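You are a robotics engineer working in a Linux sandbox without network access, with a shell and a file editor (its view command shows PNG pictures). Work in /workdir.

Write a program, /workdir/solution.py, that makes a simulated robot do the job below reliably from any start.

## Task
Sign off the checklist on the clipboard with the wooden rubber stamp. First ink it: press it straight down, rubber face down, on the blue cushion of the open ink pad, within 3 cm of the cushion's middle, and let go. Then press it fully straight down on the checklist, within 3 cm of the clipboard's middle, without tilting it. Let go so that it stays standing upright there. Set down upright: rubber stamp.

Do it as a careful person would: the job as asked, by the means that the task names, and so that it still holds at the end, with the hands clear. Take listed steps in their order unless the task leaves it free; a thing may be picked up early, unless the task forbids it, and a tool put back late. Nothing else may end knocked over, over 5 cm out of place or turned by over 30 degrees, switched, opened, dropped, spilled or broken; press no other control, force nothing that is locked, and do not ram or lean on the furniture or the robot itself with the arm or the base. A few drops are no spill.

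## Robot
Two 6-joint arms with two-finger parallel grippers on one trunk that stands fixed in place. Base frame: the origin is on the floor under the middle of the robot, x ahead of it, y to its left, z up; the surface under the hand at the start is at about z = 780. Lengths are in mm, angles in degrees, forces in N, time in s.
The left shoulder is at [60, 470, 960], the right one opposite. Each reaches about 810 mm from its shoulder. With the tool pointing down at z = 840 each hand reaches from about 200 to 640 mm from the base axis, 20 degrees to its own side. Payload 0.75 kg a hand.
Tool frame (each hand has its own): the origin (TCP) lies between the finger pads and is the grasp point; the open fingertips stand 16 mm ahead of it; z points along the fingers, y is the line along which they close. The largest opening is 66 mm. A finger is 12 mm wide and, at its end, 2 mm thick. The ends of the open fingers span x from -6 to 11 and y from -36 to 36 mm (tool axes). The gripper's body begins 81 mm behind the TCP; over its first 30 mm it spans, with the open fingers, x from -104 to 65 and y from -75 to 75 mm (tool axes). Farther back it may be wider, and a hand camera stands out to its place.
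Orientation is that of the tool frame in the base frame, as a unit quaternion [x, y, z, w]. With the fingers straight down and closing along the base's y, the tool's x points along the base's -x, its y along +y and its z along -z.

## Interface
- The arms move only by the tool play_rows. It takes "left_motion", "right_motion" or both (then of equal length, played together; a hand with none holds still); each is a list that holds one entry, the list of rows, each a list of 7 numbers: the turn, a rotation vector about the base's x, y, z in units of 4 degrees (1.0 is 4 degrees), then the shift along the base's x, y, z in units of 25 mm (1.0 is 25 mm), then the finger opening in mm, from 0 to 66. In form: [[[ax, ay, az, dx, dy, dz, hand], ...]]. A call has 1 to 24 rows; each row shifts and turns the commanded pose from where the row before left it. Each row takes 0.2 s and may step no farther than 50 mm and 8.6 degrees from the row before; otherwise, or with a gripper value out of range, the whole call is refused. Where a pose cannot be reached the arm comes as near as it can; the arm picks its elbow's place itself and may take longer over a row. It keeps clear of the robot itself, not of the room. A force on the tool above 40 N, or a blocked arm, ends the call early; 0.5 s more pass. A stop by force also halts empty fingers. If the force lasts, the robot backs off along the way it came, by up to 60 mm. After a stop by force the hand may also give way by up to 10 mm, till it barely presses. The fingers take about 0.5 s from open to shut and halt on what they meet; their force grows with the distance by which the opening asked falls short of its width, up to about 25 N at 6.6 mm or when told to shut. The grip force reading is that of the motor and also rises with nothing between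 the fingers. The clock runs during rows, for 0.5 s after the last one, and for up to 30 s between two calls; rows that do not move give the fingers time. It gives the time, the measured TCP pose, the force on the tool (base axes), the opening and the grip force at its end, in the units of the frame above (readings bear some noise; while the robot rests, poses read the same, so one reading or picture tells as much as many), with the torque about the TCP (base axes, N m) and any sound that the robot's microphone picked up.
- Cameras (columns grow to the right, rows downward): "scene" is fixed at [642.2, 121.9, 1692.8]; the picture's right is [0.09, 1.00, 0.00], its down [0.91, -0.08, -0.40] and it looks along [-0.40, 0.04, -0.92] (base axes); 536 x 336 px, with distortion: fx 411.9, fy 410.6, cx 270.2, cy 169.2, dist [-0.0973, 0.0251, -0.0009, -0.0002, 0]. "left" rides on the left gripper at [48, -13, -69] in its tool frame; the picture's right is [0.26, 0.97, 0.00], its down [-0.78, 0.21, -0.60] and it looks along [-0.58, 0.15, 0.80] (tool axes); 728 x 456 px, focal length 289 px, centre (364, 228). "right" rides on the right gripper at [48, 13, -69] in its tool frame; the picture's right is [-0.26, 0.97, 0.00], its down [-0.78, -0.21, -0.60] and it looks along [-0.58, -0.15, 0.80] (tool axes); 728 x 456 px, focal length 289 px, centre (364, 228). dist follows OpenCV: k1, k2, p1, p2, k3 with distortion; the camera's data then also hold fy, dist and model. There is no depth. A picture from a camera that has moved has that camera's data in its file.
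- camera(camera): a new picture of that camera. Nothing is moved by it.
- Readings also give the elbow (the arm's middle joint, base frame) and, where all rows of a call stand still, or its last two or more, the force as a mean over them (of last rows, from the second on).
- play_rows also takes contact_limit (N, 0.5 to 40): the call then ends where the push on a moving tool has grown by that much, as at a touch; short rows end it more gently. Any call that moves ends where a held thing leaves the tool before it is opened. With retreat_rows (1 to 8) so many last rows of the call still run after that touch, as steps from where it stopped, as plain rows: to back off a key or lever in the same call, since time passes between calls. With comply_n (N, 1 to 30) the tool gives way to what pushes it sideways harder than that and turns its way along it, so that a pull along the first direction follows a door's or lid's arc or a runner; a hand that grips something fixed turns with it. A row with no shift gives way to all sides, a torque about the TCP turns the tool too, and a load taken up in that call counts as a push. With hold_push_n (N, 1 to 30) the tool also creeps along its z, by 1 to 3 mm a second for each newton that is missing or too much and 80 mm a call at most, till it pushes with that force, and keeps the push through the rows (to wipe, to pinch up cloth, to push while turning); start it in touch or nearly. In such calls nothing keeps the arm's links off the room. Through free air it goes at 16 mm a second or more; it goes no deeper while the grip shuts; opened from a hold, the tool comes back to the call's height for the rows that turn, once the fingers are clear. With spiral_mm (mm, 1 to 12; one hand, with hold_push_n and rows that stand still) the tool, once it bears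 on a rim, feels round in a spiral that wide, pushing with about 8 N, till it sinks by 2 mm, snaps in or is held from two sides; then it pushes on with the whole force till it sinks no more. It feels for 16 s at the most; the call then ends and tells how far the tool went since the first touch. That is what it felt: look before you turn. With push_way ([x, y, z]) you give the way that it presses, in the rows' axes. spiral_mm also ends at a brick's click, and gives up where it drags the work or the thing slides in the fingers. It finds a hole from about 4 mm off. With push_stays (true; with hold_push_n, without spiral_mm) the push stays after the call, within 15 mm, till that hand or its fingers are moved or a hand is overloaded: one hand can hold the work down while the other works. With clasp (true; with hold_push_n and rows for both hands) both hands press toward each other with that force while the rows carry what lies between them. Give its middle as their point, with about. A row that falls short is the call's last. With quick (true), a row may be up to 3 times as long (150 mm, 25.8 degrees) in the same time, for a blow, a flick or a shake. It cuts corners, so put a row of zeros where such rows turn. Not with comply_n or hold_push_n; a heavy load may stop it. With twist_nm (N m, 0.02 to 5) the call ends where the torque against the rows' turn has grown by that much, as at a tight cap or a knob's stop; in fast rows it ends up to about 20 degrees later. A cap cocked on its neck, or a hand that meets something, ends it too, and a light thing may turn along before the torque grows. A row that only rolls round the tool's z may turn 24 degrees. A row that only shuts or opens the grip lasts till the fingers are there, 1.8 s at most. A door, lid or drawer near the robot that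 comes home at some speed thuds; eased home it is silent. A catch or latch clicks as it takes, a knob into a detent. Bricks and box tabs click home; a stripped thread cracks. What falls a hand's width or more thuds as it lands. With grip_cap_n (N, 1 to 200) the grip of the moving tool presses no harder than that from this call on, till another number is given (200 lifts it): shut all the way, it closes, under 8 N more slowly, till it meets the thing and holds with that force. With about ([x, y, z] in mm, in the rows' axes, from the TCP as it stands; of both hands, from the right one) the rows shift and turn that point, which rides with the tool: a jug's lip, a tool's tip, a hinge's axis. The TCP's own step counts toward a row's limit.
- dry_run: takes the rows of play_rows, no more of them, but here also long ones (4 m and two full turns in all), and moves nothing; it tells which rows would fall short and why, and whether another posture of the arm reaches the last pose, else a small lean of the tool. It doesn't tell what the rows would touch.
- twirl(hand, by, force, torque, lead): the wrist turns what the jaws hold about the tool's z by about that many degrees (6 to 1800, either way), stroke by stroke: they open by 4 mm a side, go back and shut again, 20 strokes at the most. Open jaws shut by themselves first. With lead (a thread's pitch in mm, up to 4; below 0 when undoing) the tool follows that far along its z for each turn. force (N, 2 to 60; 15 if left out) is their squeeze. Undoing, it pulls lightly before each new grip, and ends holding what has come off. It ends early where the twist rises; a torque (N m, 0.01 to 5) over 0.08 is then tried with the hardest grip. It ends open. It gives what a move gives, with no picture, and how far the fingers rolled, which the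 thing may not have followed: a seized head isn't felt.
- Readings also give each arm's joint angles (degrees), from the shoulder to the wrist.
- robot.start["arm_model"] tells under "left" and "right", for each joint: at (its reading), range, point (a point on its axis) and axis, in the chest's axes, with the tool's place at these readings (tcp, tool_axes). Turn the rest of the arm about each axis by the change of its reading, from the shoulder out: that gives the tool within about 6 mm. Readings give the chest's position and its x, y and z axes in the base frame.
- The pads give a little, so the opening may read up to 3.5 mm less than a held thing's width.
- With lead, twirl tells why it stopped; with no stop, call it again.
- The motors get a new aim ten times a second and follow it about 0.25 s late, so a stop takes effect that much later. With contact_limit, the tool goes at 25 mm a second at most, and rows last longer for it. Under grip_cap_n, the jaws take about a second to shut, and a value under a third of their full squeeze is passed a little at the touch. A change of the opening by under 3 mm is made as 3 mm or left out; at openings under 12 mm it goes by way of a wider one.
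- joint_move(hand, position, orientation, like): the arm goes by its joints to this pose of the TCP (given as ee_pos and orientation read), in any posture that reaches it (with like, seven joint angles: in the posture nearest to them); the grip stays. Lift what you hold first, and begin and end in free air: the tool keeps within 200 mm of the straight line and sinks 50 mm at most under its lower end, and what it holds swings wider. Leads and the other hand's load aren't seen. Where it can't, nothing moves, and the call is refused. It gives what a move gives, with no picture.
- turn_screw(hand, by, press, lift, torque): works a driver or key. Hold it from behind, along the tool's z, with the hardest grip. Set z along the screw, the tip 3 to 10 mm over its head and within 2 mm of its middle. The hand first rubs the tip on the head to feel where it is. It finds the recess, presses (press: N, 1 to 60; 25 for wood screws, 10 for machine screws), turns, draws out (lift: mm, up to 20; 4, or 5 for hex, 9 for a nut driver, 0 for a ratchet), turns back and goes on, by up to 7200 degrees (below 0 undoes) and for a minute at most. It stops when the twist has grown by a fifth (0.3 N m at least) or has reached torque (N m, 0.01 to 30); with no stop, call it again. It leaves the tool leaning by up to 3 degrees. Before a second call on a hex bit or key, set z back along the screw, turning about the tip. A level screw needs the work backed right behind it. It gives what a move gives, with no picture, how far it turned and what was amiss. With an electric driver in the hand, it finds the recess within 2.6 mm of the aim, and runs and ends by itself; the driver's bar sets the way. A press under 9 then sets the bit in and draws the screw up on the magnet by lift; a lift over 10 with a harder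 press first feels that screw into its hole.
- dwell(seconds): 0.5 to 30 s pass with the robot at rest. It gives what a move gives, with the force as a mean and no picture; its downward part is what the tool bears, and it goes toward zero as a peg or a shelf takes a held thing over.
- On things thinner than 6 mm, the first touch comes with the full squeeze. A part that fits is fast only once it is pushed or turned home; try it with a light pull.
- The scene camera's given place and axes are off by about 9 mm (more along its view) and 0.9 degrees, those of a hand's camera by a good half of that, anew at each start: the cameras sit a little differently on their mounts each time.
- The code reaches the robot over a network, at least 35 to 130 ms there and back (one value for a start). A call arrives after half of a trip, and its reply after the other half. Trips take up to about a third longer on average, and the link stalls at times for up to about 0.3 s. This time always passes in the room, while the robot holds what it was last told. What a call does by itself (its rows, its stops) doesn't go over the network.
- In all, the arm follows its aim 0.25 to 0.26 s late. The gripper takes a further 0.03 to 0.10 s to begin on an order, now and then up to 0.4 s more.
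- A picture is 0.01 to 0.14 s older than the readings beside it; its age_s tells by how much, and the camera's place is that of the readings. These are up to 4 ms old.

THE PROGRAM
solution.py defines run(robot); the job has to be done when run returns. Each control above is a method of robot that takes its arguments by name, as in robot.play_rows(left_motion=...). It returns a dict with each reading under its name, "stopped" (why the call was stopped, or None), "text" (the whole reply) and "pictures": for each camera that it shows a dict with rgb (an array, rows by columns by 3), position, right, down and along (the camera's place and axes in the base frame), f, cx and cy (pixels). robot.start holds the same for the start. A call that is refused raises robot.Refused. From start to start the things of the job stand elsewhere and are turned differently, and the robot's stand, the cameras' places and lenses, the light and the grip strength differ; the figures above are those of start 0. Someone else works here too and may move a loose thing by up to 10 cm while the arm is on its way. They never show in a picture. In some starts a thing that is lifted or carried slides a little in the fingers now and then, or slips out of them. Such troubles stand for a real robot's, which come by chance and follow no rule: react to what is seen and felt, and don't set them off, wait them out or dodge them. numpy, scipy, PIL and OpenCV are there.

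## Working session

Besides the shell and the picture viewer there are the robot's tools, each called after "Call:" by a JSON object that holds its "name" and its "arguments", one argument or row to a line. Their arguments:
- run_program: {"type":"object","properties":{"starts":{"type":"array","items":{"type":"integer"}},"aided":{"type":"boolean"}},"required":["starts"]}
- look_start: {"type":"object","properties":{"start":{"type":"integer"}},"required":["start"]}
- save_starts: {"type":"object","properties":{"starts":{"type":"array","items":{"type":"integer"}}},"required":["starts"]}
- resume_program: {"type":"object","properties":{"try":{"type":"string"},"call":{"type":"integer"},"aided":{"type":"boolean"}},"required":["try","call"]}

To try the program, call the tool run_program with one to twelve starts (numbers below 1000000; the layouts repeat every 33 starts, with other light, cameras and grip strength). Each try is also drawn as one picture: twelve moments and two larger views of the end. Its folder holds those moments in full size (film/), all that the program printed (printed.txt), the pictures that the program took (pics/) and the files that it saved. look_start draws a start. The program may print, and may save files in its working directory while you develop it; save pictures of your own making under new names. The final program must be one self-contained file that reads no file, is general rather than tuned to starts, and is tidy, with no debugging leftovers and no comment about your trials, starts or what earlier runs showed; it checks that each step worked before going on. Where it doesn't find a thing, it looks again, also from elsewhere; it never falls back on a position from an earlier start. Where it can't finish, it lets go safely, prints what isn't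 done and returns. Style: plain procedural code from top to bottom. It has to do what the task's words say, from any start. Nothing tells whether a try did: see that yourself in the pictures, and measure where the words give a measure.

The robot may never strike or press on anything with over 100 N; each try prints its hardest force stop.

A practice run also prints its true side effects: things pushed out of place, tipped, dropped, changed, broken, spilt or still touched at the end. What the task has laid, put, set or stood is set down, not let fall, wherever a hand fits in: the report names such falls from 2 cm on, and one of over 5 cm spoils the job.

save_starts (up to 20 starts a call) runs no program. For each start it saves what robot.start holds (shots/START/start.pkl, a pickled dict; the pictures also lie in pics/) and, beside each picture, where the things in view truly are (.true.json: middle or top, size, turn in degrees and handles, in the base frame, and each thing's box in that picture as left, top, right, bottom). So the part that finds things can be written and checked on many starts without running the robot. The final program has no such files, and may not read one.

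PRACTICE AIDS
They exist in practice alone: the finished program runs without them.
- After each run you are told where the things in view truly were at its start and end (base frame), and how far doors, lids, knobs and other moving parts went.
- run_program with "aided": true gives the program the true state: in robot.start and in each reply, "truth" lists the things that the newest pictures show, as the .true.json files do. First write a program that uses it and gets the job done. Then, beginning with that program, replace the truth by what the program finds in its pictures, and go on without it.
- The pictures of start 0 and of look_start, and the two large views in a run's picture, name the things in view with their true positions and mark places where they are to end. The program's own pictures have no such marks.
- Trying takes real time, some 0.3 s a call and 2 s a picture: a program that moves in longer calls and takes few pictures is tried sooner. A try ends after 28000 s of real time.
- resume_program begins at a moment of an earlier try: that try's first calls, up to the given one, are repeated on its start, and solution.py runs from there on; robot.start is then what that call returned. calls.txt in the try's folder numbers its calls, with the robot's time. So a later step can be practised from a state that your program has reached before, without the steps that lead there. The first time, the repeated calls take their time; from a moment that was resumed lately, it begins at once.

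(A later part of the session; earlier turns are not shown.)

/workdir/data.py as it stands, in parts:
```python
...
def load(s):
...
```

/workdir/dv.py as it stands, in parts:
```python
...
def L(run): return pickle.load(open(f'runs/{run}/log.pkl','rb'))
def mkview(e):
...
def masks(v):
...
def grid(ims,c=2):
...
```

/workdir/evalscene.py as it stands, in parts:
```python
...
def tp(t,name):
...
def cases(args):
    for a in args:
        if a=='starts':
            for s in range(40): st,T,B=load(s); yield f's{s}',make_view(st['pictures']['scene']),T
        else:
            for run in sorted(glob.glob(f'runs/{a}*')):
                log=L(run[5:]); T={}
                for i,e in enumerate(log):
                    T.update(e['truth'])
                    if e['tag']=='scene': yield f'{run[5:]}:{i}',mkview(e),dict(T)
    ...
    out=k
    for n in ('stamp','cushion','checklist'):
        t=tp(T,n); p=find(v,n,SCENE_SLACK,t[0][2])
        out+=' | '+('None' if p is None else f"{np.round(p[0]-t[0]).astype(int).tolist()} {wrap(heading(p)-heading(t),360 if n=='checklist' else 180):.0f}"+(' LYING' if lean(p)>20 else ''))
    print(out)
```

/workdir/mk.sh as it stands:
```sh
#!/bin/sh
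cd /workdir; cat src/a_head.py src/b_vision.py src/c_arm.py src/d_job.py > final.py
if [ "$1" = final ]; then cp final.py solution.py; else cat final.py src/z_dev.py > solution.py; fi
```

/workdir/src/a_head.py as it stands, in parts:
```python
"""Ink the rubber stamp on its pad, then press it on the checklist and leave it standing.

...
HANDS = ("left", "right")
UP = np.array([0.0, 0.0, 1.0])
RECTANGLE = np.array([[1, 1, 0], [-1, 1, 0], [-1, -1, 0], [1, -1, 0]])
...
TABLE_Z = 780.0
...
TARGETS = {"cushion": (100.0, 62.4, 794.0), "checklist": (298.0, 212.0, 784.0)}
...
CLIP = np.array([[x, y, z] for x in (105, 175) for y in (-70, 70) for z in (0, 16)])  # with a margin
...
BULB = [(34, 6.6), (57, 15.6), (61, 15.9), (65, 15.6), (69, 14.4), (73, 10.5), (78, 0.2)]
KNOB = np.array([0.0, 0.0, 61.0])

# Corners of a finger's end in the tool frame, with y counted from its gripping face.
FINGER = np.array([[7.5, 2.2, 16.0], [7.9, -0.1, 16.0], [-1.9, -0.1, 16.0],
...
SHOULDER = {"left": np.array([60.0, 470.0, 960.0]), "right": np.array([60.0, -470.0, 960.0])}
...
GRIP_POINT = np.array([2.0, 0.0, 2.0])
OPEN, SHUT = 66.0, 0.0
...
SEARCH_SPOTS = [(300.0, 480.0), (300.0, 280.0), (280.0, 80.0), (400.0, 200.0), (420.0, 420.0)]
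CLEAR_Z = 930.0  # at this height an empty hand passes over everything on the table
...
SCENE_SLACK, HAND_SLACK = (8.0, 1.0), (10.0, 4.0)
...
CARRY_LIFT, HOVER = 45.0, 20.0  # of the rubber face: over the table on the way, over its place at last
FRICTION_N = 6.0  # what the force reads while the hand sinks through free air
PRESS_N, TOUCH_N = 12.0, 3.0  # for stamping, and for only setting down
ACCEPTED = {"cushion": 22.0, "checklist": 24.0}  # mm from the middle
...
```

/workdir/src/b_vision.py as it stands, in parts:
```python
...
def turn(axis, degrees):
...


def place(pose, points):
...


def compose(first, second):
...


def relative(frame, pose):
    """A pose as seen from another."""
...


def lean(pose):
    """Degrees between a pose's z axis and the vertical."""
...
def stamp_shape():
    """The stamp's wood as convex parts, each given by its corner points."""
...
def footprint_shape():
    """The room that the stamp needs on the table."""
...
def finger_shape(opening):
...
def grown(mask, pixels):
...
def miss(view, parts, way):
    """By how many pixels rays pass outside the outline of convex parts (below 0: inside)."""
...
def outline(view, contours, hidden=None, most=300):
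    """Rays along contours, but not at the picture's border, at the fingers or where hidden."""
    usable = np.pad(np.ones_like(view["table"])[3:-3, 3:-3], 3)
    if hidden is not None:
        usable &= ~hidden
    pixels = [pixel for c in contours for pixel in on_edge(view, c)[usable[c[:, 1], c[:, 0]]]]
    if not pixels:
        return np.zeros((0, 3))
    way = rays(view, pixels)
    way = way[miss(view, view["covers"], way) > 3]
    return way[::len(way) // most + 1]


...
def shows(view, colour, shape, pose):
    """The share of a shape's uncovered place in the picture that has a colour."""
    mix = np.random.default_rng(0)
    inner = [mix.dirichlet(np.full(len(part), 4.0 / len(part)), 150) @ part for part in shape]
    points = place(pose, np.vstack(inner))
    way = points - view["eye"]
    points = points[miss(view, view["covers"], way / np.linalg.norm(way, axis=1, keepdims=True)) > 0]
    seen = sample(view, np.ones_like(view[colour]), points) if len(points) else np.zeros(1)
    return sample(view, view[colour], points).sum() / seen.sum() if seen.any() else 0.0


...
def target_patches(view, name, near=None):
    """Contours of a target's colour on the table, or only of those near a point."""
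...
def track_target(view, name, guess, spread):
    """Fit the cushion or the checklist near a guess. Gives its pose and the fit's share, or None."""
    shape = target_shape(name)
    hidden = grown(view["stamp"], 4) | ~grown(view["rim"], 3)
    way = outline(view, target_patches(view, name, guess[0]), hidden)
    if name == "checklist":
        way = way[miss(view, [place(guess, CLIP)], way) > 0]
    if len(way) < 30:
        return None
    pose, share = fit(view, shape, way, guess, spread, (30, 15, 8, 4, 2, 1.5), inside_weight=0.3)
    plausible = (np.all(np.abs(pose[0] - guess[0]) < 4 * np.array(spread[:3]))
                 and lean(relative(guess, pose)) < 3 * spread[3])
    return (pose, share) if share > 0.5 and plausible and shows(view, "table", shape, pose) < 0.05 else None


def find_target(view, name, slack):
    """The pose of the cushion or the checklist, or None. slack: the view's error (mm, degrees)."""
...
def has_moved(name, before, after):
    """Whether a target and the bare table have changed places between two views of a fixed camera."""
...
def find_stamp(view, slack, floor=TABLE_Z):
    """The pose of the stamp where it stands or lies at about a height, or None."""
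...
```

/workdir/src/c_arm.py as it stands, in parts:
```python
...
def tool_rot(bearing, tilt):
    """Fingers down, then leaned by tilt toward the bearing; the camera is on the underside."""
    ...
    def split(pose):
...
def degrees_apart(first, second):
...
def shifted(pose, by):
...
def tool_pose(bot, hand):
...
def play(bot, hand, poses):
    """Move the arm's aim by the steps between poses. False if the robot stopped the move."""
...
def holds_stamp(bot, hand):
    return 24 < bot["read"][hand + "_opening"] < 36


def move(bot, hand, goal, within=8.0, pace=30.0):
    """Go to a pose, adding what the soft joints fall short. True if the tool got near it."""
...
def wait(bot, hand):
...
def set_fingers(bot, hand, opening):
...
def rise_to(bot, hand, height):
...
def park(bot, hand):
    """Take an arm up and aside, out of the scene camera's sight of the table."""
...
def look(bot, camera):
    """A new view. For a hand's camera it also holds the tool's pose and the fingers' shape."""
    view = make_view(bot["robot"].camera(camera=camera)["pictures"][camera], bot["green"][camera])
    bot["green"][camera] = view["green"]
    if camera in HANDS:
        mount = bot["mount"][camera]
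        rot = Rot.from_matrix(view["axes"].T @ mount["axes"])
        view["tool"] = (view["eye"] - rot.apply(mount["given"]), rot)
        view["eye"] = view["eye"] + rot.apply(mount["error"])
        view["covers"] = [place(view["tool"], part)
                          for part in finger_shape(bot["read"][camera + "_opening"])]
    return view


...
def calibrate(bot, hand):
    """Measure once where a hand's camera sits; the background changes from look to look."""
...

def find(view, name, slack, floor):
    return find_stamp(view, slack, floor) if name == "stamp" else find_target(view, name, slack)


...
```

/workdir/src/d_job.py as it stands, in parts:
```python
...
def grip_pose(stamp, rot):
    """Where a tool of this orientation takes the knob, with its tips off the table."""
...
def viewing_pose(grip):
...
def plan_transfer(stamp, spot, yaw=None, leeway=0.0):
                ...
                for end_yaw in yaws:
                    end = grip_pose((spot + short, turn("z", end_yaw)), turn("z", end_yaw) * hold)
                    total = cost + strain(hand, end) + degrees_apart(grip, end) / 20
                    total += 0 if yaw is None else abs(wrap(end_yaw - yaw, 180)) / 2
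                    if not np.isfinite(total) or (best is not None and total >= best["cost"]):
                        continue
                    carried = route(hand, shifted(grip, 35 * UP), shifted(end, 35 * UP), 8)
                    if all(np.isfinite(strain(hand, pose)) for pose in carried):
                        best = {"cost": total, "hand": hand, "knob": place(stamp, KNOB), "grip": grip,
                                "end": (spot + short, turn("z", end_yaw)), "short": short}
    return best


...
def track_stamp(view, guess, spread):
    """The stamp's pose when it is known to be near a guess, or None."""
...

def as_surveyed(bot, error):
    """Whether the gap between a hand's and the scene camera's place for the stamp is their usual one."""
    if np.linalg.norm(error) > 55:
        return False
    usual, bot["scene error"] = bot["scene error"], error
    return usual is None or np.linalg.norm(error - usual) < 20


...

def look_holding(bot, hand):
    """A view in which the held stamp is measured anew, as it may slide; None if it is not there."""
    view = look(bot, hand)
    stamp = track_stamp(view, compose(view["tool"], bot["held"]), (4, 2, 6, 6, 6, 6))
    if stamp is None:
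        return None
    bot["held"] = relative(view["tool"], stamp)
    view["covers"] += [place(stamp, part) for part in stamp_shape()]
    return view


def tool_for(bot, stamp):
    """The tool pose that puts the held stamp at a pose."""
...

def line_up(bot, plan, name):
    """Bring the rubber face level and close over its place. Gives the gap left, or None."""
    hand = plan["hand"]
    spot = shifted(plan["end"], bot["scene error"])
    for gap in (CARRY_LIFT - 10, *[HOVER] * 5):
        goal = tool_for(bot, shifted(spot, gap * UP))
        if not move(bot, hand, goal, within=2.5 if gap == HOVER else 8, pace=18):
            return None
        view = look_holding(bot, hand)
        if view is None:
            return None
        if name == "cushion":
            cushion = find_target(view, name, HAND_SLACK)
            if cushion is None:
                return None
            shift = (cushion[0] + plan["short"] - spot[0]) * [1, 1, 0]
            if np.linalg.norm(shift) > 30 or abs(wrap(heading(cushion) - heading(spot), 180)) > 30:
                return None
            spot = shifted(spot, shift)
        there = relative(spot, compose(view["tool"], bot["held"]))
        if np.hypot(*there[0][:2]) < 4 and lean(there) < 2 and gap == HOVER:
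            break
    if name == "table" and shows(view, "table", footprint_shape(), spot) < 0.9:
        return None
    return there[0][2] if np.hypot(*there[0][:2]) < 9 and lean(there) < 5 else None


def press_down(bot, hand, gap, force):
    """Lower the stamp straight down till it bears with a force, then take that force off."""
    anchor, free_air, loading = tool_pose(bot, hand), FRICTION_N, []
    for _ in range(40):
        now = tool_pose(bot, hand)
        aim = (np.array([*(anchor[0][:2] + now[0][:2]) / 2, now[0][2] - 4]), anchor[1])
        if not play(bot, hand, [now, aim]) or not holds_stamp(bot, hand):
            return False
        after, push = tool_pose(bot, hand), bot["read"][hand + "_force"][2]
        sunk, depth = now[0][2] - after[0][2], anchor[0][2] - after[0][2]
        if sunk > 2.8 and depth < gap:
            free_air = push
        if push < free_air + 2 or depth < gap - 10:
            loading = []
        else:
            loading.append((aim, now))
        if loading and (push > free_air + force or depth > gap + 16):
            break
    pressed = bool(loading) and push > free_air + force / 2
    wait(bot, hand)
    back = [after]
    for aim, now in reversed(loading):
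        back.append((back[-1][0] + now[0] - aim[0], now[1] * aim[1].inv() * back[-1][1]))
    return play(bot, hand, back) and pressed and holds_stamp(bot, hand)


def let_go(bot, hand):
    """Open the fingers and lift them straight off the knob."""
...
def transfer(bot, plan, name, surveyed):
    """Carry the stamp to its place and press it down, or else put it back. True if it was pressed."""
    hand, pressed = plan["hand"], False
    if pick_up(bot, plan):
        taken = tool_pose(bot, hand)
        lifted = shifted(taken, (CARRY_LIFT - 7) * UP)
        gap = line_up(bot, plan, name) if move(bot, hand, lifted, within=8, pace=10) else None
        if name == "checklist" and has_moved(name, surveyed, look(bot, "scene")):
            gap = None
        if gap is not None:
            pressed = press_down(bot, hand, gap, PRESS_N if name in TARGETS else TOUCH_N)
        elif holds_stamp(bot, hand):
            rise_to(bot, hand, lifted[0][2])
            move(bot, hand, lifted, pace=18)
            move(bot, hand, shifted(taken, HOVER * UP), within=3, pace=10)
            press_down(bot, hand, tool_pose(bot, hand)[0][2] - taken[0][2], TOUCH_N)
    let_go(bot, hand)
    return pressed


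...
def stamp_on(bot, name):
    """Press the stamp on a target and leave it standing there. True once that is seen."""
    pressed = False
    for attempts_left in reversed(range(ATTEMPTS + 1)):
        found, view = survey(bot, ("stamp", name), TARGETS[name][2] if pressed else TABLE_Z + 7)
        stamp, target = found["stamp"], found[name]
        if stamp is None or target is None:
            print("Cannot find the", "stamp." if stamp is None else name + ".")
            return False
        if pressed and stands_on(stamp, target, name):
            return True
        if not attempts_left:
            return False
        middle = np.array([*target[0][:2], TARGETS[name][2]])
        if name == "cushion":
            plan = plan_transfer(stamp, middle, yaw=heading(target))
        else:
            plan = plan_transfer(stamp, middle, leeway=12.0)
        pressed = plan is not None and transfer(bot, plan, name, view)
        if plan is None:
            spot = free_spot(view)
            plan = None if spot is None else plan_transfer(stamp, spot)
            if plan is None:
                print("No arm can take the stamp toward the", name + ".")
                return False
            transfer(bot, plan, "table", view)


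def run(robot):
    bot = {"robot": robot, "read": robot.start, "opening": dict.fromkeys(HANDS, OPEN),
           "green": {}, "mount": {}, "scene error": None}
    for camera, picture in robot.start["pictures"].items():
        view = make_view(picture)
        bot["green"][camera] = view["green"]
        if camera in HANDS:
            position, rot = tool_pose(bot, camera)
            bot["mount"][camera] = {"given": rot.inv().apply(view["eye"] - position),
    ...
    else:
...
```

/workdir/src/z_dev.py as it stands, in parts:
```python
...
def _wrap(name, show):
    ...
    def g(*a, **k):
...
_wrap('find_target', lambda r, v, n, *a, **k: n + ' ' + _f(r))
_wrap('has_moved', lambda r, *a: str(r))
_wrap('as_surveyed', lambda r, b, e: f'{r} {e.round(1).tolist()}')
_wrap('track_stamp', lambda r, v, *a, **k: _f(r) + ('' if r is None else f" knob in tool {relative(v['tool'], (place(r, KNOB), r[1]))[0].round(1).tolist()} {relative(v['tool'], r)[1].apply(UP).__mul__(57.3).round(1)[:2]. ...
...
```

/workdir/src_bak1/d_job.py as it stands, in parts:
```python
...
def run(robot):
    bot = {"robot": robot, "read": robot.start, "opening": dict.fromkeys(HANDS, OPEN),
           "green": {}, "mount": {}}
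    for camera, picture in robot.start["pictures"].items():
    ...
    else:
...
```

View /workdir/m.png

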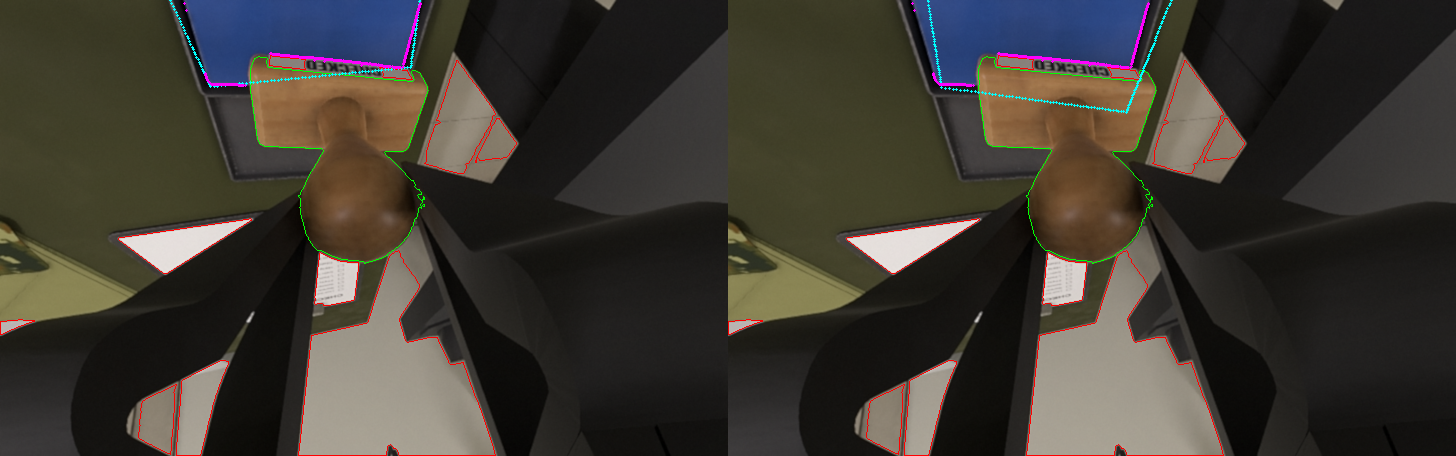

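```bash
cd /workdir && python3 - <<'E'
p='src/d_job.py'; s=open(p).read()
a=s.index('def as_surveyed('); b=s.index('def look_holding(')
s=s[:a]+'''def register_scene(bot, error):
    """Correct the scene camera's place by an error that a hand saw. False if it is too large for that."""
    mount = bot["mount"]["scene"]
    credible = bool(np.linalg.norm(error) < (20 if mount["known"] else 55))
    mount.update(error=(mount["error"] + error) * credible, known=credible)
    return credible


def pick_up(bot, plan):
    """Steer the fingers round the knob and shut them. Gives how far off the plan it was, or None."""
    hand, rot = plan["hand"], plan["grip"][1]
    viewpoint = viewing_pose(plan["grip"])
    rise_to(bot, hand, CLEAR_Z)
    move(bot, hand, shifted(viewpoint, UP * max(CLEAR_Z + 20 - viewpoint[0][2], 0)), within=20, pace=35)
    if not calibrate(bot, hand):
        return None
    move(bot, hand, viewpoint, within=12)
    stamp = find_stamp(look(bot, hand), HAND_SLACK, TABLE_Z + 7)
    if stamp is None:
        return None
    if degrees_apart(stamp, plan["stamp"]) > 90:  # the block looks the same from both sides
        stamp = (stamp[0], stamp[1] * turn("z", 180))
    if np.linalg.norm((stamp[0] - plan["stamp"][0])[:2]) > 60 or degrees_apart(stamp, plan["stamp"]) > 25:
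        return None
    for back in (45, 0, 0, 0, 0):
        grip = grip_pose(stamp, rot)
        if not move(bot, hand, shifted(grip, -back * rot.apply(UP)), within=5 if back else 1.5, pace=12):
            return None
        view = look(bot, hand)
        stamp = track_stamp(view, stamp, (6, 6, 6, 3, 3, 5))
        if stamp is None:
            return None
        off = np.abs(relative(view["tool"], grip_pose(stamp, rot))[0])
        if np.all(off < [2.0, 2.5, 4.0]):
            break
    error = (place(stamp, KNOB) - place(plan["stamp"], KNOB)) * [1, 1, 0]
    if np.any(off > [4.0, 6.0, 7.0]) or not register_scene(bot, error):
        return None
    bot["held"] = relative(view["tool"], stamp)
    set_fingers(bot, hand, SHUT)
    return error if holds_stamp(bot, hand) and look_holding(bot, hand) else None


'''+s[b:]
s=s.replace('''    view["covers"] += [place(stamp, part) for part in stamp_shape()]
''','''    view["covers"] += [place(stamp, part) for part in (*stamp_shape(), FOOT)]
''')
a=s.index('def line_up('); b=s.index('def press_down(')
s=s[:a]+'''def line_up(bot, plan, name, spot):
    """Bring the rubber face level and close over a spot. Gives the gap left, or None."""
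    hand = plan["hand"]
    for gap in (CARRY_LIFT - 10, *[HOVER] * 5):
        goal = tool_for(bot, shifted(spot, gap * UP))
        if not move(bot, hand, goal, within=2.5 if gap == HOVER else 8, pace=18):
            return None
        view = look_holding(bot, hand)
        if view is None:
            return None
        if name == "cushion" and gap > HOVER:
            guess = (spot[0] - plan["short"], turn("z", plan["yaw"]))
            seen = track_target(view, name, guess, (8, 8, 5, 2.5, 2.5, 6))
            spot = spot if seen is None else shifted(spot, (seen[0][0] - guess[0]) * [1, 1, 0])
        there = relative(spot, compose(view["tool"], bot["held"]))
        if np.hypot(*there[0][:2]) < 4 and lean(there) < 2 and gap == HOVER:
            break
    if name != "checklist" and shows(view, name, footprint_shape(), spot) < 0.8:
        return None
    return there[0][2] if np.hypot(*there[0][:2]) < 9 and lean(there) < 5 else None


'''+s[b:]
s=s.replace('''    if pick_up(bot, plan):
        taken = tool_pose(bot, hand)
        lifted = shifted(taken, (CARRY_LIFT - 7) * UP)
        gap = line_up(bot, plan, name) if move(bot, hand, lifted, within=8, pace=10) else None
        if name == "checklist" and has_moved(name, surveyed, look(bot, "scene")):
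''','''    error = pick_up(bot, plan)
    if error is not None:
        taken, gap = tool_pose(bot, hand), None
        lifted = shifted(taken, (CARRY_LIFT - 7) * UP)
        if move(bot, hand, lifted, within=8, pace=10):
            gap = line_up(bot, plan, name, shifted(plan["end"], error))
        if name == "checklist" and has_moved(name, surveyed, look(bot, "scene")):
''')
s=s.replace('''best = {"cost": total, "hand": hand, "knob": place(stamp, KNOB), "grip": grip,
                                "end": (spot + short, turn("z", end_yaw)), "short": short}''','''best = {"cost": total, "hand": hand, "stamp": stamp, "grip": grip, "yaw": yaw,
                                "end": (spot + short, turn("z", end_yaw)), "short": short}''')
s=s.replace('''           "green": {}, "mount": {}, "scene error": None}''','''           "green": {}, "mount": {}}''')
s=s.replace('''        bot["green"][camera] = view["green"]
        if camera in HANDS:
            position, rot = tool_pose(bot, camera)
            bot["mount"][camera] = {"given": rot.inv().apply(view["eye"] - position),
                                    "axes": rot.inv().apply(view["axes"]),
                                    "error": np.zeros(3), "known": False}
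''','''        bot["green"][camera] = view["green"]
        bot["mount"][camera] = {"error": np.zeros(3), "known": False}
        if camera in HANDS:
            position, rot = tool_pose(bot, camera)
            bot["mount"][camera].update(given=rot.inv().apply(view["eye"] - position),
                                        axes=rot.inv().apply(view["axes"]))
''')
open(p,'w').write(s)

p='src/c_arm.py'; s=open(p).read()
s=s.replace('''    if camera in HANDS:
        mount = bot["mount"][camera]
        rot = Rot.from_matrix(view["axes"].T @ mount["axes"])
        view["tool"] = (view["eye"] - rot.apply(mount["given"]), rot)
        view["eye"] = view["eye"] + rot.apply(mount["error"])
        view["covers"] = [place(view["tool"], part)
                          for part in finger_shape(bot["read"][camera + "_opening"])]
    return view''','''    mount, rot = bot["mount"][camera], Rot.identity()
    if camera in HANDS:
        rot = Rot.from_matrix(view["axes"].T @ mount["axes"])
        view["tool"] = (view["eye"] - rot.apply(mount["given"]), rot)
        view["covers"] = [place(view["tool"], part)
                          for part in finger_shape(bot["read"][camera + "_opening"])]
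    view["eye"] = view["eye"] + rot.apply(mount["error"])
    return view''')
open(p,'w').write(s)

p='src/a_head.py'; s=open(p).read()
s=s.replace('''KNOB = np.array([0.0, 0.0, 61.0])
''','''KNOB = np.array([0.0, 0.0, 61.0])
FOOT = np.vstack([RECTANGLE * [33, 17, 0] + z * UP for z in (0, 18)])  # block, label and rubber
''')
open(p,'w').write(s)

p='src/b_vision.py'; s=open(p).read()
s=s.replace('''    hidden = grown(view["stamp"], 4) | ~grown(view["rim"], 3)
    way = outline(view, target_patches(view, name, guess[0]), hidden)
    if name == "checklist":
        way = way[miss(view, [place(guess, CLIP)], way) > 0]
''','''    hidden = grown(view["stamp"], 4)
    if name == "checklist":
        hidden |= ~grown(view["rim"], 3)
        view = {**view, "covers": [*view["covers"], place(guess, CLIP)]}
    way = outline(view, target_patches(view, name, guess[0]), hidden)
''')
open(p,'w').write(s)

p='src/z_dev.py'; s=open(p).read()
s=s.replace("_wrap('as_surveyed'","_wrap('register_scene'")
s=s.replace("_wrap('has_moved'","""_wrap('track_target', lambda r, v, n, g, sp: None if sp[0] > 30 else n + ' ' + (f'{(r[0][0]-g[0]).round(1).tolist()} share {r[1]:.2f}' if r else 'None'))
_wrap('shows', lambda r, v, c, sh, p: f'{c} {r:.2f}' if len(sh) == 1 and np.abs(sh[0]).max() < 45 else None)
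_wrap('has_moved'""")
open(p,'w').write(s)
E
./mk.sh; cat > evalhover3.py <<'E'
from evalscene import *
rng=np.random.default_rng(0)
for a in sys.argv[1:]:
  for run in sorted(glob.glob(f'runs/{a}*')):
    log=L(run[5:]); T={}; last=None; n=0
    for i,e in enumerate(log):
        T.update(e['truth'])
        if e['tag']=='scene' or not e['mount'][e['tag']]['known']: continue
        v=mkview(e); st=T['rubber stamp']; t=tp(T,'stamp')
        if e['read'][e['tag']+'_opening']>60:
            k=relative(v['tool'],(place(t,KNOB),t[1]))[0]
            if np.linalg.norm(k)<25: last=(v,t)
            continue
        name='cushion'; g=tp(T,name)
        if np.linalg.norm((g[0]-t[0])[:2])>40 or last is None or t[0][2]-g[0][2]<10: continue
        n+=1
        if n>2: continue
        p0=track_stamp(last[0],(place(last[0]['tool'],GRIP_POINT)-KNOB,last[1][1]),(6,6,6,4,4,6))
        held=relative(last[0]['tool'],p0); p=track_stamp(v,compose(v['tool'],held),(4,2,6,6,6,6))
        v['covers']+=[place(p,q) for q in (*stamp_shape(),FOOT)]
        tt=relative(g,(np.array(st['centre'])-[0,0,39],t[1])); res=[]
        for j in range(5):
            guess=(g[0]+np.r_[rng.normal(0,7,2),0],g[1]*turn('z',rng.normal(0,3)))
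            r=track_target(v,name,guess,(8,8,5,2.5,2.5,6))
            if r is None: res.append('None'); continue
            c=place(relative(r[0],p),[0,0,39])-[0,0,39]; sp=(np.r_[r[0][0][:2],794],g[1])
            res.append(f"{np.round(c-tt[0]).astype(int).tolist()} {r[1]:.2f} {shows(v,name,footprint_shape(),sp):.2f}".replace(', ',','))
        print(run[5:],i,round(180-lean(v['tool'])),'|',' | '.join(res))
E
python3 evalhover3.py 010 011
```

```text
010_start0 8 44 | [0,2,0] 1.00 0.00 | [0,2,1] 1.00 0.00 | [5,3,-2] 0.94 1.00 | [-4,3,-1] 1.00 0.00 | [-7,4,-4] 1.00 0.00
010_start0 9 36 | [0,1,-1] 1.00 1.00 | [0,1,-1] 1.00 1.00 | [10,2,-1] 0.94 1.00 | [1,2,-1] 1.00 1.00 | [0,1,-1] 1.00 1.00
010_start1 8 4 | [1,-4,0] 1.00 1.00 | [1,-4,0] 1.00 1.00 | [1,-4,0] 1.00 1.00 | [2,-4,0] 1.00 1.00 | [2,-4,0] 1.00 1.00
010_start1 9 4 | [1,-3,-1] 1.00 1.00 | [1,-3,-1] 1.00 1.00 | [1,-3,0] 1.00 1.00 | [1,-3,0] 1.00 1.00 | [2,-3,-1] 1.00 1.00
010_start12 8 4 | [-4,-1,1] 0.99 1.00 | [-4,-1,1] 1.00 1.00 | [-4,-1,1] 1.00 1.00 | [-4,-1,1] 1.00 1.00 | [-4,-1,1] 0.99 1.00
010_start12 9 3 | [-3,-1,1] 0.95 1.00 | [-4,-1,0] 0.94 1.00 | [-3,-1,1] 0.94 1.00 | [-3,-1,1] 0.94 1.00 | [-3,-1,1] 0.95 1.00
010_start2 7 2 | [-1,0,1] 1.00 1.00 | [-1,0,1] 1.00 1.00 | [-1,0,1] 1.00 1.00 | [-1,0,1] 1.00 1.00 | [-1,0,1] 1.00 1.00
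010_start2 8 2 | [-1,1,0] 1.00 1.00 | [-1,1,0] 1.00 1.00 | [-1,1,0] 1.00 1.00 | [-1,1,0] 1.00 1.00 | [-1,1,0] 1.00 1.00
010_start6 7 2 | [-1,1,0] 1.00 1.00 | [-1,1,0] 1.00 1.00 | [-1,1,0] 1.00 1.00 | [-1,1,0] 1.00 1.00 | [-1,1,0] 1.00 1.00
010_start6 8 2 | [-1,1,0] 0.99 1.00 | [-1,1,0] 0.99 1.00 | [-1,1,0] 0.99 1.00 | [-1,1,0] 0.99 1.00 | [-1,1,0] 0.99 1.00
011_start3 7 3 | [4,-1,-2] 1.00 1.00 | [4,-1,-2] 1.00 1.00 | [4,-1,-2] 1.00 1.00 | [4,-1,-2] 1.00 1.00 | [4,-1,-2] 1.00 1.00
011_start3 8 4 | [3,0,0] 1.00 1.00 | [3,0,0] 1.00 1.00 | [3,0,0] 1.00 1.00 | [3,0,0] 1.00 1.00 | [4,0,0] 1.00 1.00
011_start4 6 23 | [-4,2,1] 1.00 1.00 | [-4,2,1] 1.00 1.00 | [-6,0,1] 1.00 1.00 | [-3,2,1] 1.00 1.00 | [-5,1,1] 1.00 1.00
011_start4 15 25 | [-9,6,-8] 0.71 1.00 | None | [-2,3,0] 1.00 1.00 | [-3,2,0] 1.00 1.00 | [-3,2,0] 1.00 1.00
011_start5 6 1 | [1,0,1] 1.00 1.00 | [1,0,1] 1.00 1.00 | [1,0,1] 1.00 1.00 | [1,0,1] 1.00 1.00 | [1,0,1] 1.00 1.00
011_start5 7 1 | [1,1,0] 1.00 1.00 | [1,1,0] 1.00 1.00 | [1,1,0] 1.00 1.00 | [1,1,0] 1.00 1.00 | [1,1,0] 1.00 1.00
011_start7 7 3 | [-3,6,0] 0.98 1.00 | [-2,6,0] 0.98 1.00 | [-2,6,0] 0.98 1.00 | [-2,6,0] 0.98 1.00 | [-3,6,0] 0.98 1.00
011_start7 8 1 | [-2,4,0] 0.97 1.00 | [-2,4,0] 0.97 1.00 | [-2,4,0] 0.97 1.00 | [-2,4,0] 0.97 1.00 | [-2,4,0] 0.97 1.00
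011_start8 7 32 | [-2,-1,0] 1.00 1.00 | [-2,-2,-1] 0.99 1.00 | [-3,-2,-1] 0.99 1.00 | [-2,-1,0] 1.00 1.00 | [-3,-2,-1] 0.98 1.00
011_start8 8 32 | [-2,-2,0] 0.96 1.00 | [-2,-2,0] 0.95 1.00 | [-2,-2,0] 0.95 1.00 | [-2,-2,0] 0.95 1.00 | [-2,-1,0] 0.96 1.00
011_start9 7 23 | [-3,1,1] 1.00 1.00 | [-2,2,1] 1.00 1.00 | [-4,0,1] 1.00 1.00 | [-4,0,1] 1.00 1.00 | [-4,0,1] 1.00 1.00
011_start9 8 19 | [-2,3,1] 0.97 1.00 | [-2,3,1] 0.97 1.00 | [-2,3,1] 0.97 1.00 | [-2,3,1] 0.97 1.00 | [-1,3,1] 0.97 1.00
```

```bash
cd /workdir && python3 evalscene.py starts 010 | awk '{print}' > es.txt; grep -c . es.txt; grep -E "None|LYING" es.txt; python3 - <<'E'
import re,numpy as np
rows=[]
for l in open('/workdir/es.txt'):
    m=re.findall(r'\[(-?\d+), (-?\d+), (-?\d+)\] (-?\d+)',l)
    if len(m)==3:
        a=np.array(m,float); rows.append((l.split()[0],a))
        if np.abs(a[1,:2]-a[0,:2]).max()>8 or np.abs(a[2,:2]-a[0,:2]).max()>10 or np.abs(a[:,3]).max()>6: print(l.strip())
E
grep -E "STOP|FAILED" runs/011_start8/trace.txt; grep -B6 -A3 -i "force" runs/011_start8/moves.txt | cut -c1-220
```

```text
67
s16 | [-8, 2, 0] -0 | [-10, 1, -1] -1 | None
s19 | [-10, 6, -2] -0 | [-12, 8, 0] 0 | None
s32 | [2, -7, -1] -1 | [3, -6, 1] 0 | None
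010_start12:21 | [-4, -10, -1] 0 | None | [-5, -13, -3] 0
s9 | [5, 14, -4] -1 | [-1, 14, 1] -3 | [10, 24, -4] 179
010_start12:11 | [-5, -10, -2] 3 | [-12, -6, 1] -9 | [-5, -13, -3] 0
010_start12:12 | [-5, -10, -2] -5 | [-12, -6, 1] -9 | [-5, -13, -3] 0
010_start6:10 | [7, 3, -4] 0 | [1, 9, 1] -8 | [9, -2, -4] -0
010_start6:11 | [7, 3, -4] 0 | [1, 8, 0] -8 | [9, -2, -4] -0
  77.7 play STOP stopped in row 2 (left hand): the force on the tool passed its limit at 40 N (the readings are from after the stop); the commanded pose is now the measured one
69.8 left 1 [-0.2  1.   1.3] [414.8, -104.9, 854.7] [8.9, -16.1, 3.8] 65.9 [ 16.4 -23. ]  T [417.0, -97.0, 833.0] -42.0 tilt 0
70.6 left 1 [ 0.3 -0.1  4.1] [415.6, -104.3, 851.9] [12.2, -22.6, 0.4] 65.9 [ 16.2 -23.4]  T [417.0, -97.0, 833.0] -42.0 tilt 0
71.5 left 1 [-0.5 -0.7  6.9] [415.5, -102.7, 849.1] [17.1, -28.0, -1.9] 65.9 [ 16.1 -23.1]  T [417.0, -97.0, 833.0] -42.0 tilt 0
72.4 left 1 [-0.4 -2.3  9.7] [415.2, -104.9, 859.1] [-4.2, 8.0, -5.3] 65.9 [ 16.4 -23. ]  T [417.0, -97.0, 833.0] -42.0 tilt 0
74.4 left 2 [0. 0. 0.] [415.3, -106.1, 860.1] [1.7, -2.0, -0.5] 28.5 [ 16.4 -23.4]  T [417.0, -97.0, 833.0] -41.0 tilt 0
76.1 left 4 [ 0.  0. 38.] [415.1, -106.0, 887.8] [-3.4, 4.6, -8.3] 28.5 [ 16.  -22.6]  T [416.0, -97.0, 861.0] -42.0 tilt 1
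77.7 left 2 [ 0.2 -0.1 10.3] [415.7, -107.2, 901.6] [-7.9, 12.2, -2.0] 28.5 [ 16.3 -23.6] stopped in row 2 (left hand): the force on the tool passed its limit at 40 N (the readings are from after the stop); the commanded
91.2 left 58 [ 14.2 532.4 -16.5] [424.8, 424.4, 899.0] [-15.6, 5.8, -0.9] 28.3 [-17.1  27.3]  T [422.0, 424.0, 875.0] 136.0 tilt 8
92.0 left 1 [  5.1   0.8 -13.9] [432.9, 424.2, 889.5] [4.3, -1.8, 5.7] 28.3 [-15.3  25.7]  T [431.0, 423.0, 865.0] 136.0 tilt 5
93.3 left 2 [ -2.7   1.2 -19.3] [430.5, 425.5, 870.8] [4.2, -1.9, 5.1] 28.3 [-15.8  25.4]  T [429.0, 425.0, 847.0] 136.0 tilt 5
```

```bash
cd /workdir && cat > t2.py <<'E'
from evalscene import *
rows=[]
for s in range(33):
    st,T,B=load(s); c=tp(T,'cushion'); p=tp(T,'checklist'); k=tp(T,'stamp')
    lid=2*np.array(T['ink pad']['centre'])-c[0] if 'ink pad' in T else None
    d=lambda h,x: np.linalg.norm((x-SHOULDER[h])[:2])
    def near(h,m):
        return min(d(h,m+c[1].apply([a,b,0])) for a in (-12,12) for b in (-9,9))
    A,Bh=('right','left') if c[0][1]<p[0][1] else ('left','right')
    rows.append((min(d(A,p[0])-16,near(Bh,c[0])),s,d(A,p[0]),d(Bh,c[0]),near(Bh,c[0]),None if lid is None else near(Bh,lid),d(A,k[0]),d(A,c[0]),d(Bh,k[0])))
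for r in sorted(rows)[12:]: print('best %.0f s%-2d A->paper %.0f B->cush %.0f offset %.0f lid %s | A->stamp %.0f A->cush %.0f B->stamp %.0f'%(*r[:5],None if r[5] is None else round(r[5]),*r[6:]))
E
python3 t2.py
```

```text
best 644 s13 A->paper 660 B->cush 814 offset 802 lid 805 | A->stamp 535 A->cush 389 B->stamp 700
best 655 s25 A->paper 671 B->cush 943 offset 928 lid 898 | A->stamp 530 A->cush 385 B->stamp 807
best 656 s6  A->paper 672 B->cush 854 offset 839 lid 880 | A->stamp 512 A->cush 339 B->stamp 701
best 658 s24 A->paper 988 B->cush 672 offset 658 lid 685 | A->stamp 654 A->cush 462 B->stamp 565
best 662 s8  A->paper 978 B->cush 675 offset 662 lid None | A->stamp 639 A->cush 517 B->stamp 623
best 686 s4  A->paper 722 B->cush 700 offset 686 lid 626 | A->stamp 607 A->cush 433 B->stamp 710
best 690 s3  A->paper 706 B->cush 983 offset 968 lid 1006 | A->stamp 525 A->cush 398 B->stamp 706
best 692 s19 A->paper 963 B->cush 706 offset 692 lid 670 | A->stamp 629 A->cush 623 B->stamp 509
best 696 s22 A->paper 712 B->cush 863 offset 851 lid 856 | A->stamp 587 A->cush 523 B->stamp 716
best 701 s32 A->paper 874 B->cush 716 offset 701 lid 660 | A->stamp 560 A->cush 560 B->stamp 514
best 707 s26 A->paper 723 B->cush 782 offset 769 lid 837 | A->stamp 542 A->cush 430 B->stamp 748
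best 712 s2  A->paper 728 B->cush 891 offset 879 lid 880 | A->stamp 531 A->cush 314 B->stamp 762
best 722 s21 A->paper 776 B->cush 734 offset 722 lid 792 | A->stamp 542 A->cush 526 B->stamp 576
best 722 s11 A->paper 818 B->cush 734 offset 722 lid 727 | A->stamp 553 A->cush 411 B->stamp 600
best 724 s5  A->paper 740 B->cush 864 offset 849 lid 806 | A->stamp 457 A->cush 284 B->stamp 629
best 731 s7  A->paper 774 B->cush 746 offset 731 lid 693 | A->stamp 412 A->cush 516 B->stamp 702
best 737 s29 A->paper 753 B->cush 849 offset 834 lid 883 | A->stamp 503 A->cush 390 B->stamp 722
best 745 s30 A->paper 761 B->cush 904 offset 893 lid 822 | A->stamp 436 A->cush 372 B->stamp 617
best 749 s1  A->paper 765 B->cush 948 offset 933 lid 965 | A->stamp 475 A->cush 508 B->stamp 648
best 751 s20 A->paper 897 B->cush 766 offset 751 lid 702 | A->stamp 669 A->cush 510 B->stamp 476
best 759 s15 A->paper 794 B->cush 774 offset 759 lid 705 | A->stamp 548 A->cush 447 B->stamp 776
```

```bash
cd /workdir && python3 - <<'E'
p='src/d_job.py'; s=open(p).read()
s=s.replace('''        if not play(bot, hand, [now, aim]) or not holds_stamp(bot, hand):
            return False
        after, push''','''        stopped = not play(bot, hand, [now, aim])
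        if not holds_stamp(bot, hand):
            return False
        if stopped:  # the robot has backed off, so come down again more gently
            loading, force = [], max(force / 2, TOUCH_N)
            continue
        after, push''')
s=s.replace('''        if loading and (push > free_air + force or depth > gap + 16):
            break
    pressed = bool(loading) and push > free_air + force / 2
    wait(bot, hand)
    back = [after]
    for aim, now in reversed(loading):
        back.append((back[-1][0] + now[0] - aim[0], now[1] * aim[1].inv() * back[-1][1]))
    return play(bot, hand, back) and pressed and holds_stamp(bot, hand)
''','''        if loading and (push > free_air + force or depth > gap + 16):
            break
    else:
        return False
    wait(bot, hand)
    back = [after]
    for aim, now in reversed(loading):
        back.append((back[-1][0] + now[0] - aim[0], now[1] * aim[1].inv() * back[-1][1]))
    play(bot, hand, back)
    return push > free_air + force / 2 and holds_stamp(bot, hand)
''')
s=s.replace('''    view["covers"] += [place(stamp, part) for part in (*stamp_shape(), FOOT)]
''','''    cover(view, stamp)
''')
open(p,'w').write(s)

p='src/b_vision.py'; s=open(p).read()
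s=s.replace('''if seen.any() else 0.0
''','''if seen.any() else 1.0


def cover(view, stamp):
    """Note in a view that the stamp hides what lies behind it."""
    view["covers"] += [place(stamp, part) for part in (*stamp_shape(), FOOT)]
''')
s=s.replace('''"""The share of a shape's uncovered place in the picture that has a colour."""''','''"""The share of a shape's uncovered place in the picture that has a colour; 1 if none is seen."""''')
open(p,'w').write(s)

p='src/c_arm.py'; s=open(p).read()
a=s.index('def find(view')
s=s[:a]+'''def find_missing(view, found, slack, floor):
    """Fill in the poses that are still missing from a view."""
    for name in found:
        if found[name] is None and name != "stamp":
            found[name] = find_target(view, name, slack)
        elif found[name] is None:
            found[name] = find_stamp(view, slack, floor)
            if found[name] is not None:
                cover(view, found[name])


def survey(bot, name, floor):
    """Park both arms and find the stamp and a target; the hands search for what stays unseen."""
    for hand in HANDS:
        park(bot, hand)
    view, found = look(bot, "scene"), {"stamp": None, name: None}
    find_missing(view, found, SCENE_SLACK, floor)
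    for hand in HANDS:
        for x, y in SEARCH_SPOTS:
            if all(found.values()):
                break
            move(bot, hand, (np.array([x, y * np.sign(SHOULDER[hand][1]), 1040]), tool_rot(0, 0)), within=20)
            find_missing(look(bot, hand), found, HAND_SLACK, floor)
        park(bot, hand)
    return found["stamp"], found[name], view
'''
open(p,'w').write(s)

p='src/d_job.py'; s=open(p).read()
s=s.replace('''        found, view = survey(bot, ("stamp", name), TARGETS[name][2] if pressed else TABLE_Z + 7)
        stamp, target = found["stamp"], found[name]
''','''        stamp, target, view = survey(bot, name, TARGETS[name][2] if pressed else TABLE_Z + 7)
''')
open(p,'w').write(s)
p='src/a_head.py'; s=open(p).read()
s=s.replace('PRESS_N, TOUCH_N = 12.0, 3.0','PRESS_N, TOUCH_N = 12.0, 6.0')
open(p,'w').write(s)

p='evalscene.py'; s=open(p).read()
s=s.replace('''    for n in ('stamp','cushion','checklist'):
        t=tp(T,n); p=find(v,n,SCENE_SLACK,t[0][2])
''','''    F=dict.fromkeys(('stamp','cushion','checklist')); v['eye']=np.array(v['eye']); find_missing(v,F,SCENE_SLACK,tp(T,'stamp')[0][2])
    for n in F:
        t=tp(T,n); p=F[n]
''')
open(p,'w').write(s)
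p='dv.py'; s=open(p).read()
s=s.replace('''    return view
def proj''','''    elif 'scene' in e['mount']: view['eye']=view['eye']+e['mount']['scene']['error']
    return view
def proj''')
open(p,'w').write(s)
E
cat > chk.py <<'E'
import re,sys,numpy as np
n=0
for l in sys.stdin:
    n+=1
    m=re.findall(r'\[(-?\d+), (-?\d+), (-?\d+)\] (-?\d+)',l)
    if len(m)!=3 or 'LYING' in l: print(l.strip()); continue
    a=np.array(m,float)
    if np.abs(a[1,:2]-a[0,:2]).max()>8 or np.abs(a[2,:2]-a[0,:2]).max()>10 or np.abs(a[:,3]).max()>6: print(l.strip())
print(n,'cases')
E
./mk.sh; python3 evalscene.py 010 011_start8 011_start9 011_start3 | python3 chk.py; cat evalplan.py
```

```text
010_start12:11 | [-5, -10, -2] 3 | None | [-5, -13, -3] 0
010_start12:12 | [-5, -10, -2] -5 | None | [-5, -13, -3] 0
010_start12:21 | [-4, -10, -1] 0 | None | [-5, -13, -3] 0
010_start6:10 | [7, 3, -4] 0 | [1, 8, 1] -7 | [9, -2, -4] -0
010_start6:11 | [7, 3, -4] 0 | [1, 8, 1] -7 | [9, -2, -4] -0
011_start8:19 | None | [0, 22, -2] 1 | [-3, 24, 2] -0
011_start9:11 | [1, 13, -5] -8 | [1, 14, 0] -1 | [10, 11, -5] -1
011_start9:19 | None | [0, 14, 1] -2 | [11, 24, -3] 179
011_start3:27 | None | [-19, 14, -2] 1 | [-17, 14, 0] -0
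011_start3:69 | None | [-19, 14, -2] 1 | [-17, 14, 0] -0
54 cases
import time
from final import *
from data import load
for s in range(33):
    st,T,B=load(s); t=time.time()
    S=(np.array([*T['rubber stamp']['centre'][:2],780.]),turn('z',-90)); P=np.array(T['ink pad_top']['top']); C=np.array([*T['clipboard']['centre'][:2],787.])
    f=lambda p:'None' if p is None else f"{p['hand'][0]} t{p['tilt']} c{p['cost']:.0f}"
    a=plan_transfer(S,P,yaw=T['ink pad_top']['yaw']); b=plan_transfer((P,turn('z',T['ink pad_top']['yaw'])),C,leeway=12)
    print(s,f(a),'|',f(b),f'{time.time()-t:.0f}s',end=' ;; ' if s%3!=2 else '\n')
```

```bash
cd /workdir && cat > t1.py <<'E'
from evalscene import *
import final
ims=[]
for run,i in (('010_start12',11),('010_start12',21),('010_start6',10)):
    log=L(run); e=log[i]; v=mkview(e); T={}
    for x in log[:i+1]: T.update(x['truth'])
    p=find_stamp(v,SCENE_SLACK,794); cover(v,p)
    way = outline(v, target_patches(v, 'cushion'), grown(v["stamp"], 4)); print(run,i,len(way),[len(c) for c in target_patches(v,'cushion')])
    c=proj(v,p[0])[0].astype(int); K=7
    def crop(im): return cv2.resize(im[c[1]-32:c[1]+33,c[0]-52:c[0]+52],None,fx=K,fy=K,interpolation=cv2.INTER_NEAREST)
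    a=crop(e['pic']['rgb']); b=crop(masks(v))
    for u in proj(v,v['eye']+100*way): cv2.circle(a,tuple(((u-c+[52.5,32.5])*K).astype(int).tolist()),2,(255,0,255),-1)
    ims+=[cv2.resize(a,(728,456)),cv2.resize(b,(728,456))]
grid(ims)
E
python3 t1.py
```

```text
010_start12 11 27 [78]
010_start12 21 20 [93]
010_start6 10 32 [98]
```

View /workdir/m.png

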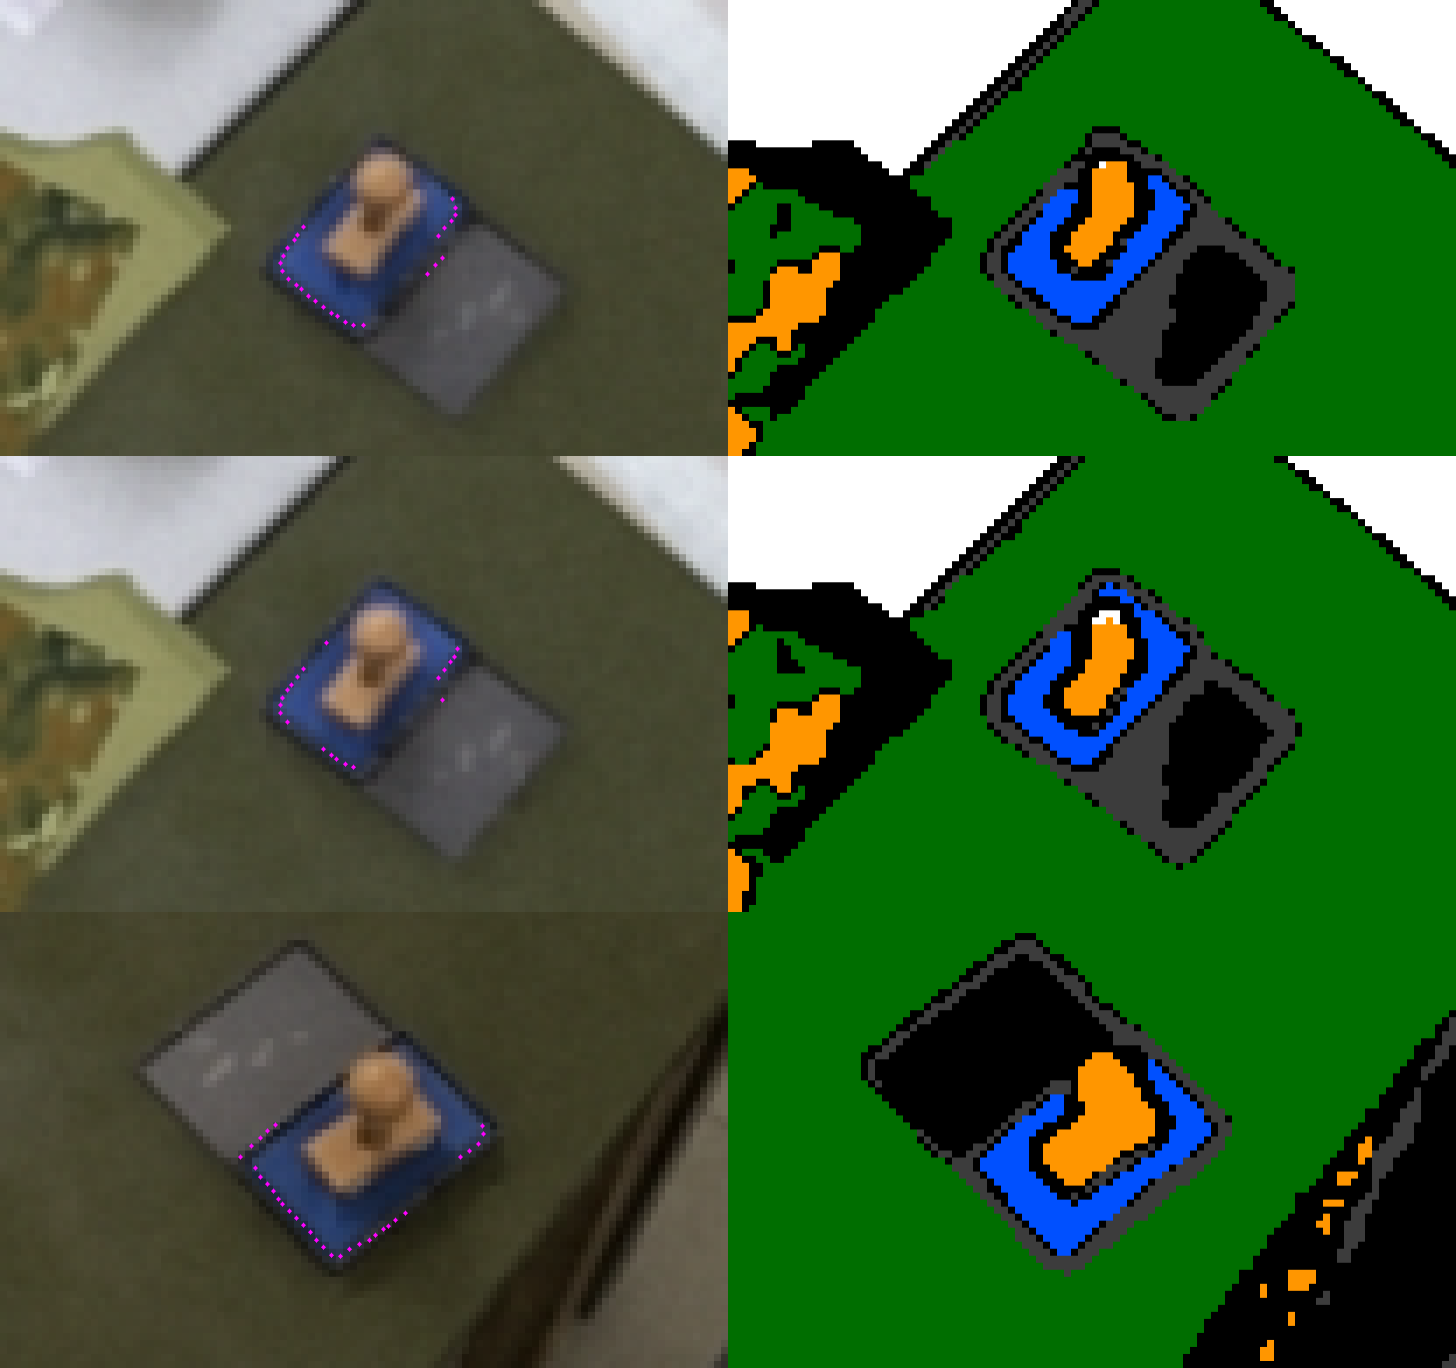

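```bash
cd /workdir && python3 - <<'E'
p='src/b_vision.py'; s=open(p).read()
s=s.replace('''    hidden = grown(view["stamp"], 4)
    if name == "checklist":
        hidden |= ~grown(view["rim"], 3)
        view = {**view, "covers": [*view["covers"], place(guess, CLIP)]}
    way = outline(view, target_patches(view, name, guess[0]), hidden)
    if len(way) < 30:
''','''    hidden = None
    if name == "checklist":
        hidden = ~grown(view["rim"], 3)
        view = {**view, "covers": [*view["covers"], place(guess, CLIP)]}
    way = outline(view, target_patches(view, name, guess[0]), hidden)
    if len(way) < 20:
''')
s=s.replace('way = way[miss(view, view["covers"], way) > 3]','way = way[miss(view, view["covers"], way) > 2.5]')
open(p,'w').write(s)
E
./mk.sh; (python3 evalscene.py starts | python3 chk.py) & (python3 evalscene.py 008 009 010 | python3 chk.py) &  (python3 evalscene.py 011_start3 011_start5 011_start7 011_start8 011_start9 | grep -v "^[^|]*| None" | python3 chk.py) & python3 evalhover3.py 010 011 | grep -E "None|0\.[0-8][0-9] " ; wait; nproc
```

```text
011_start4 15 25 | [-9,6,-8] 0.71 1.00 | None | [-2,3,0] 1.00 1.00 | [-3,2,0] 1.00 1.00 | [-3,2,0] 1.00 1.00
008_start6:8 | [7, 4, -3] -1 | [5, 8, 3] -8 | [9, -2, -4] -0
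010_start12:12 | [-5, -10, -2] -5 | [-11, -6, 1] -9 | [-5, -13, -3] 0
010_start12:21 | [-4, -10, -1] 0 | [-12, -5, 2] -10 | [-5, -13, -3] 0
52 cases
s9 | [5, 14, -4] -1 | [-1, 14, 1] -3 | [10, 24, -4] 179
s14 | [-17, -1, -1] 0 | [-15, 1, -2] 0 | [-20, 12, 5] 180
s16 | [-8, 2, 0] -0 | [-10, 1, -1] -1 | None
s19 | [-10, 6, -2] -0 | [-12, 8, 0] 0 | None
s32 | [2, -7, -1] -1 | [3, -6, 1] 0 | None
40 cases
011_start5:61 | [20, -16, -1] 15 | [22, -22, 0] 0 | [15, -20, 1] 1
011_start9:11 | [1, 13, -5] -8 | [1, 14, 0] -1 | [10, 11, -5] -1
43 cases
2
```

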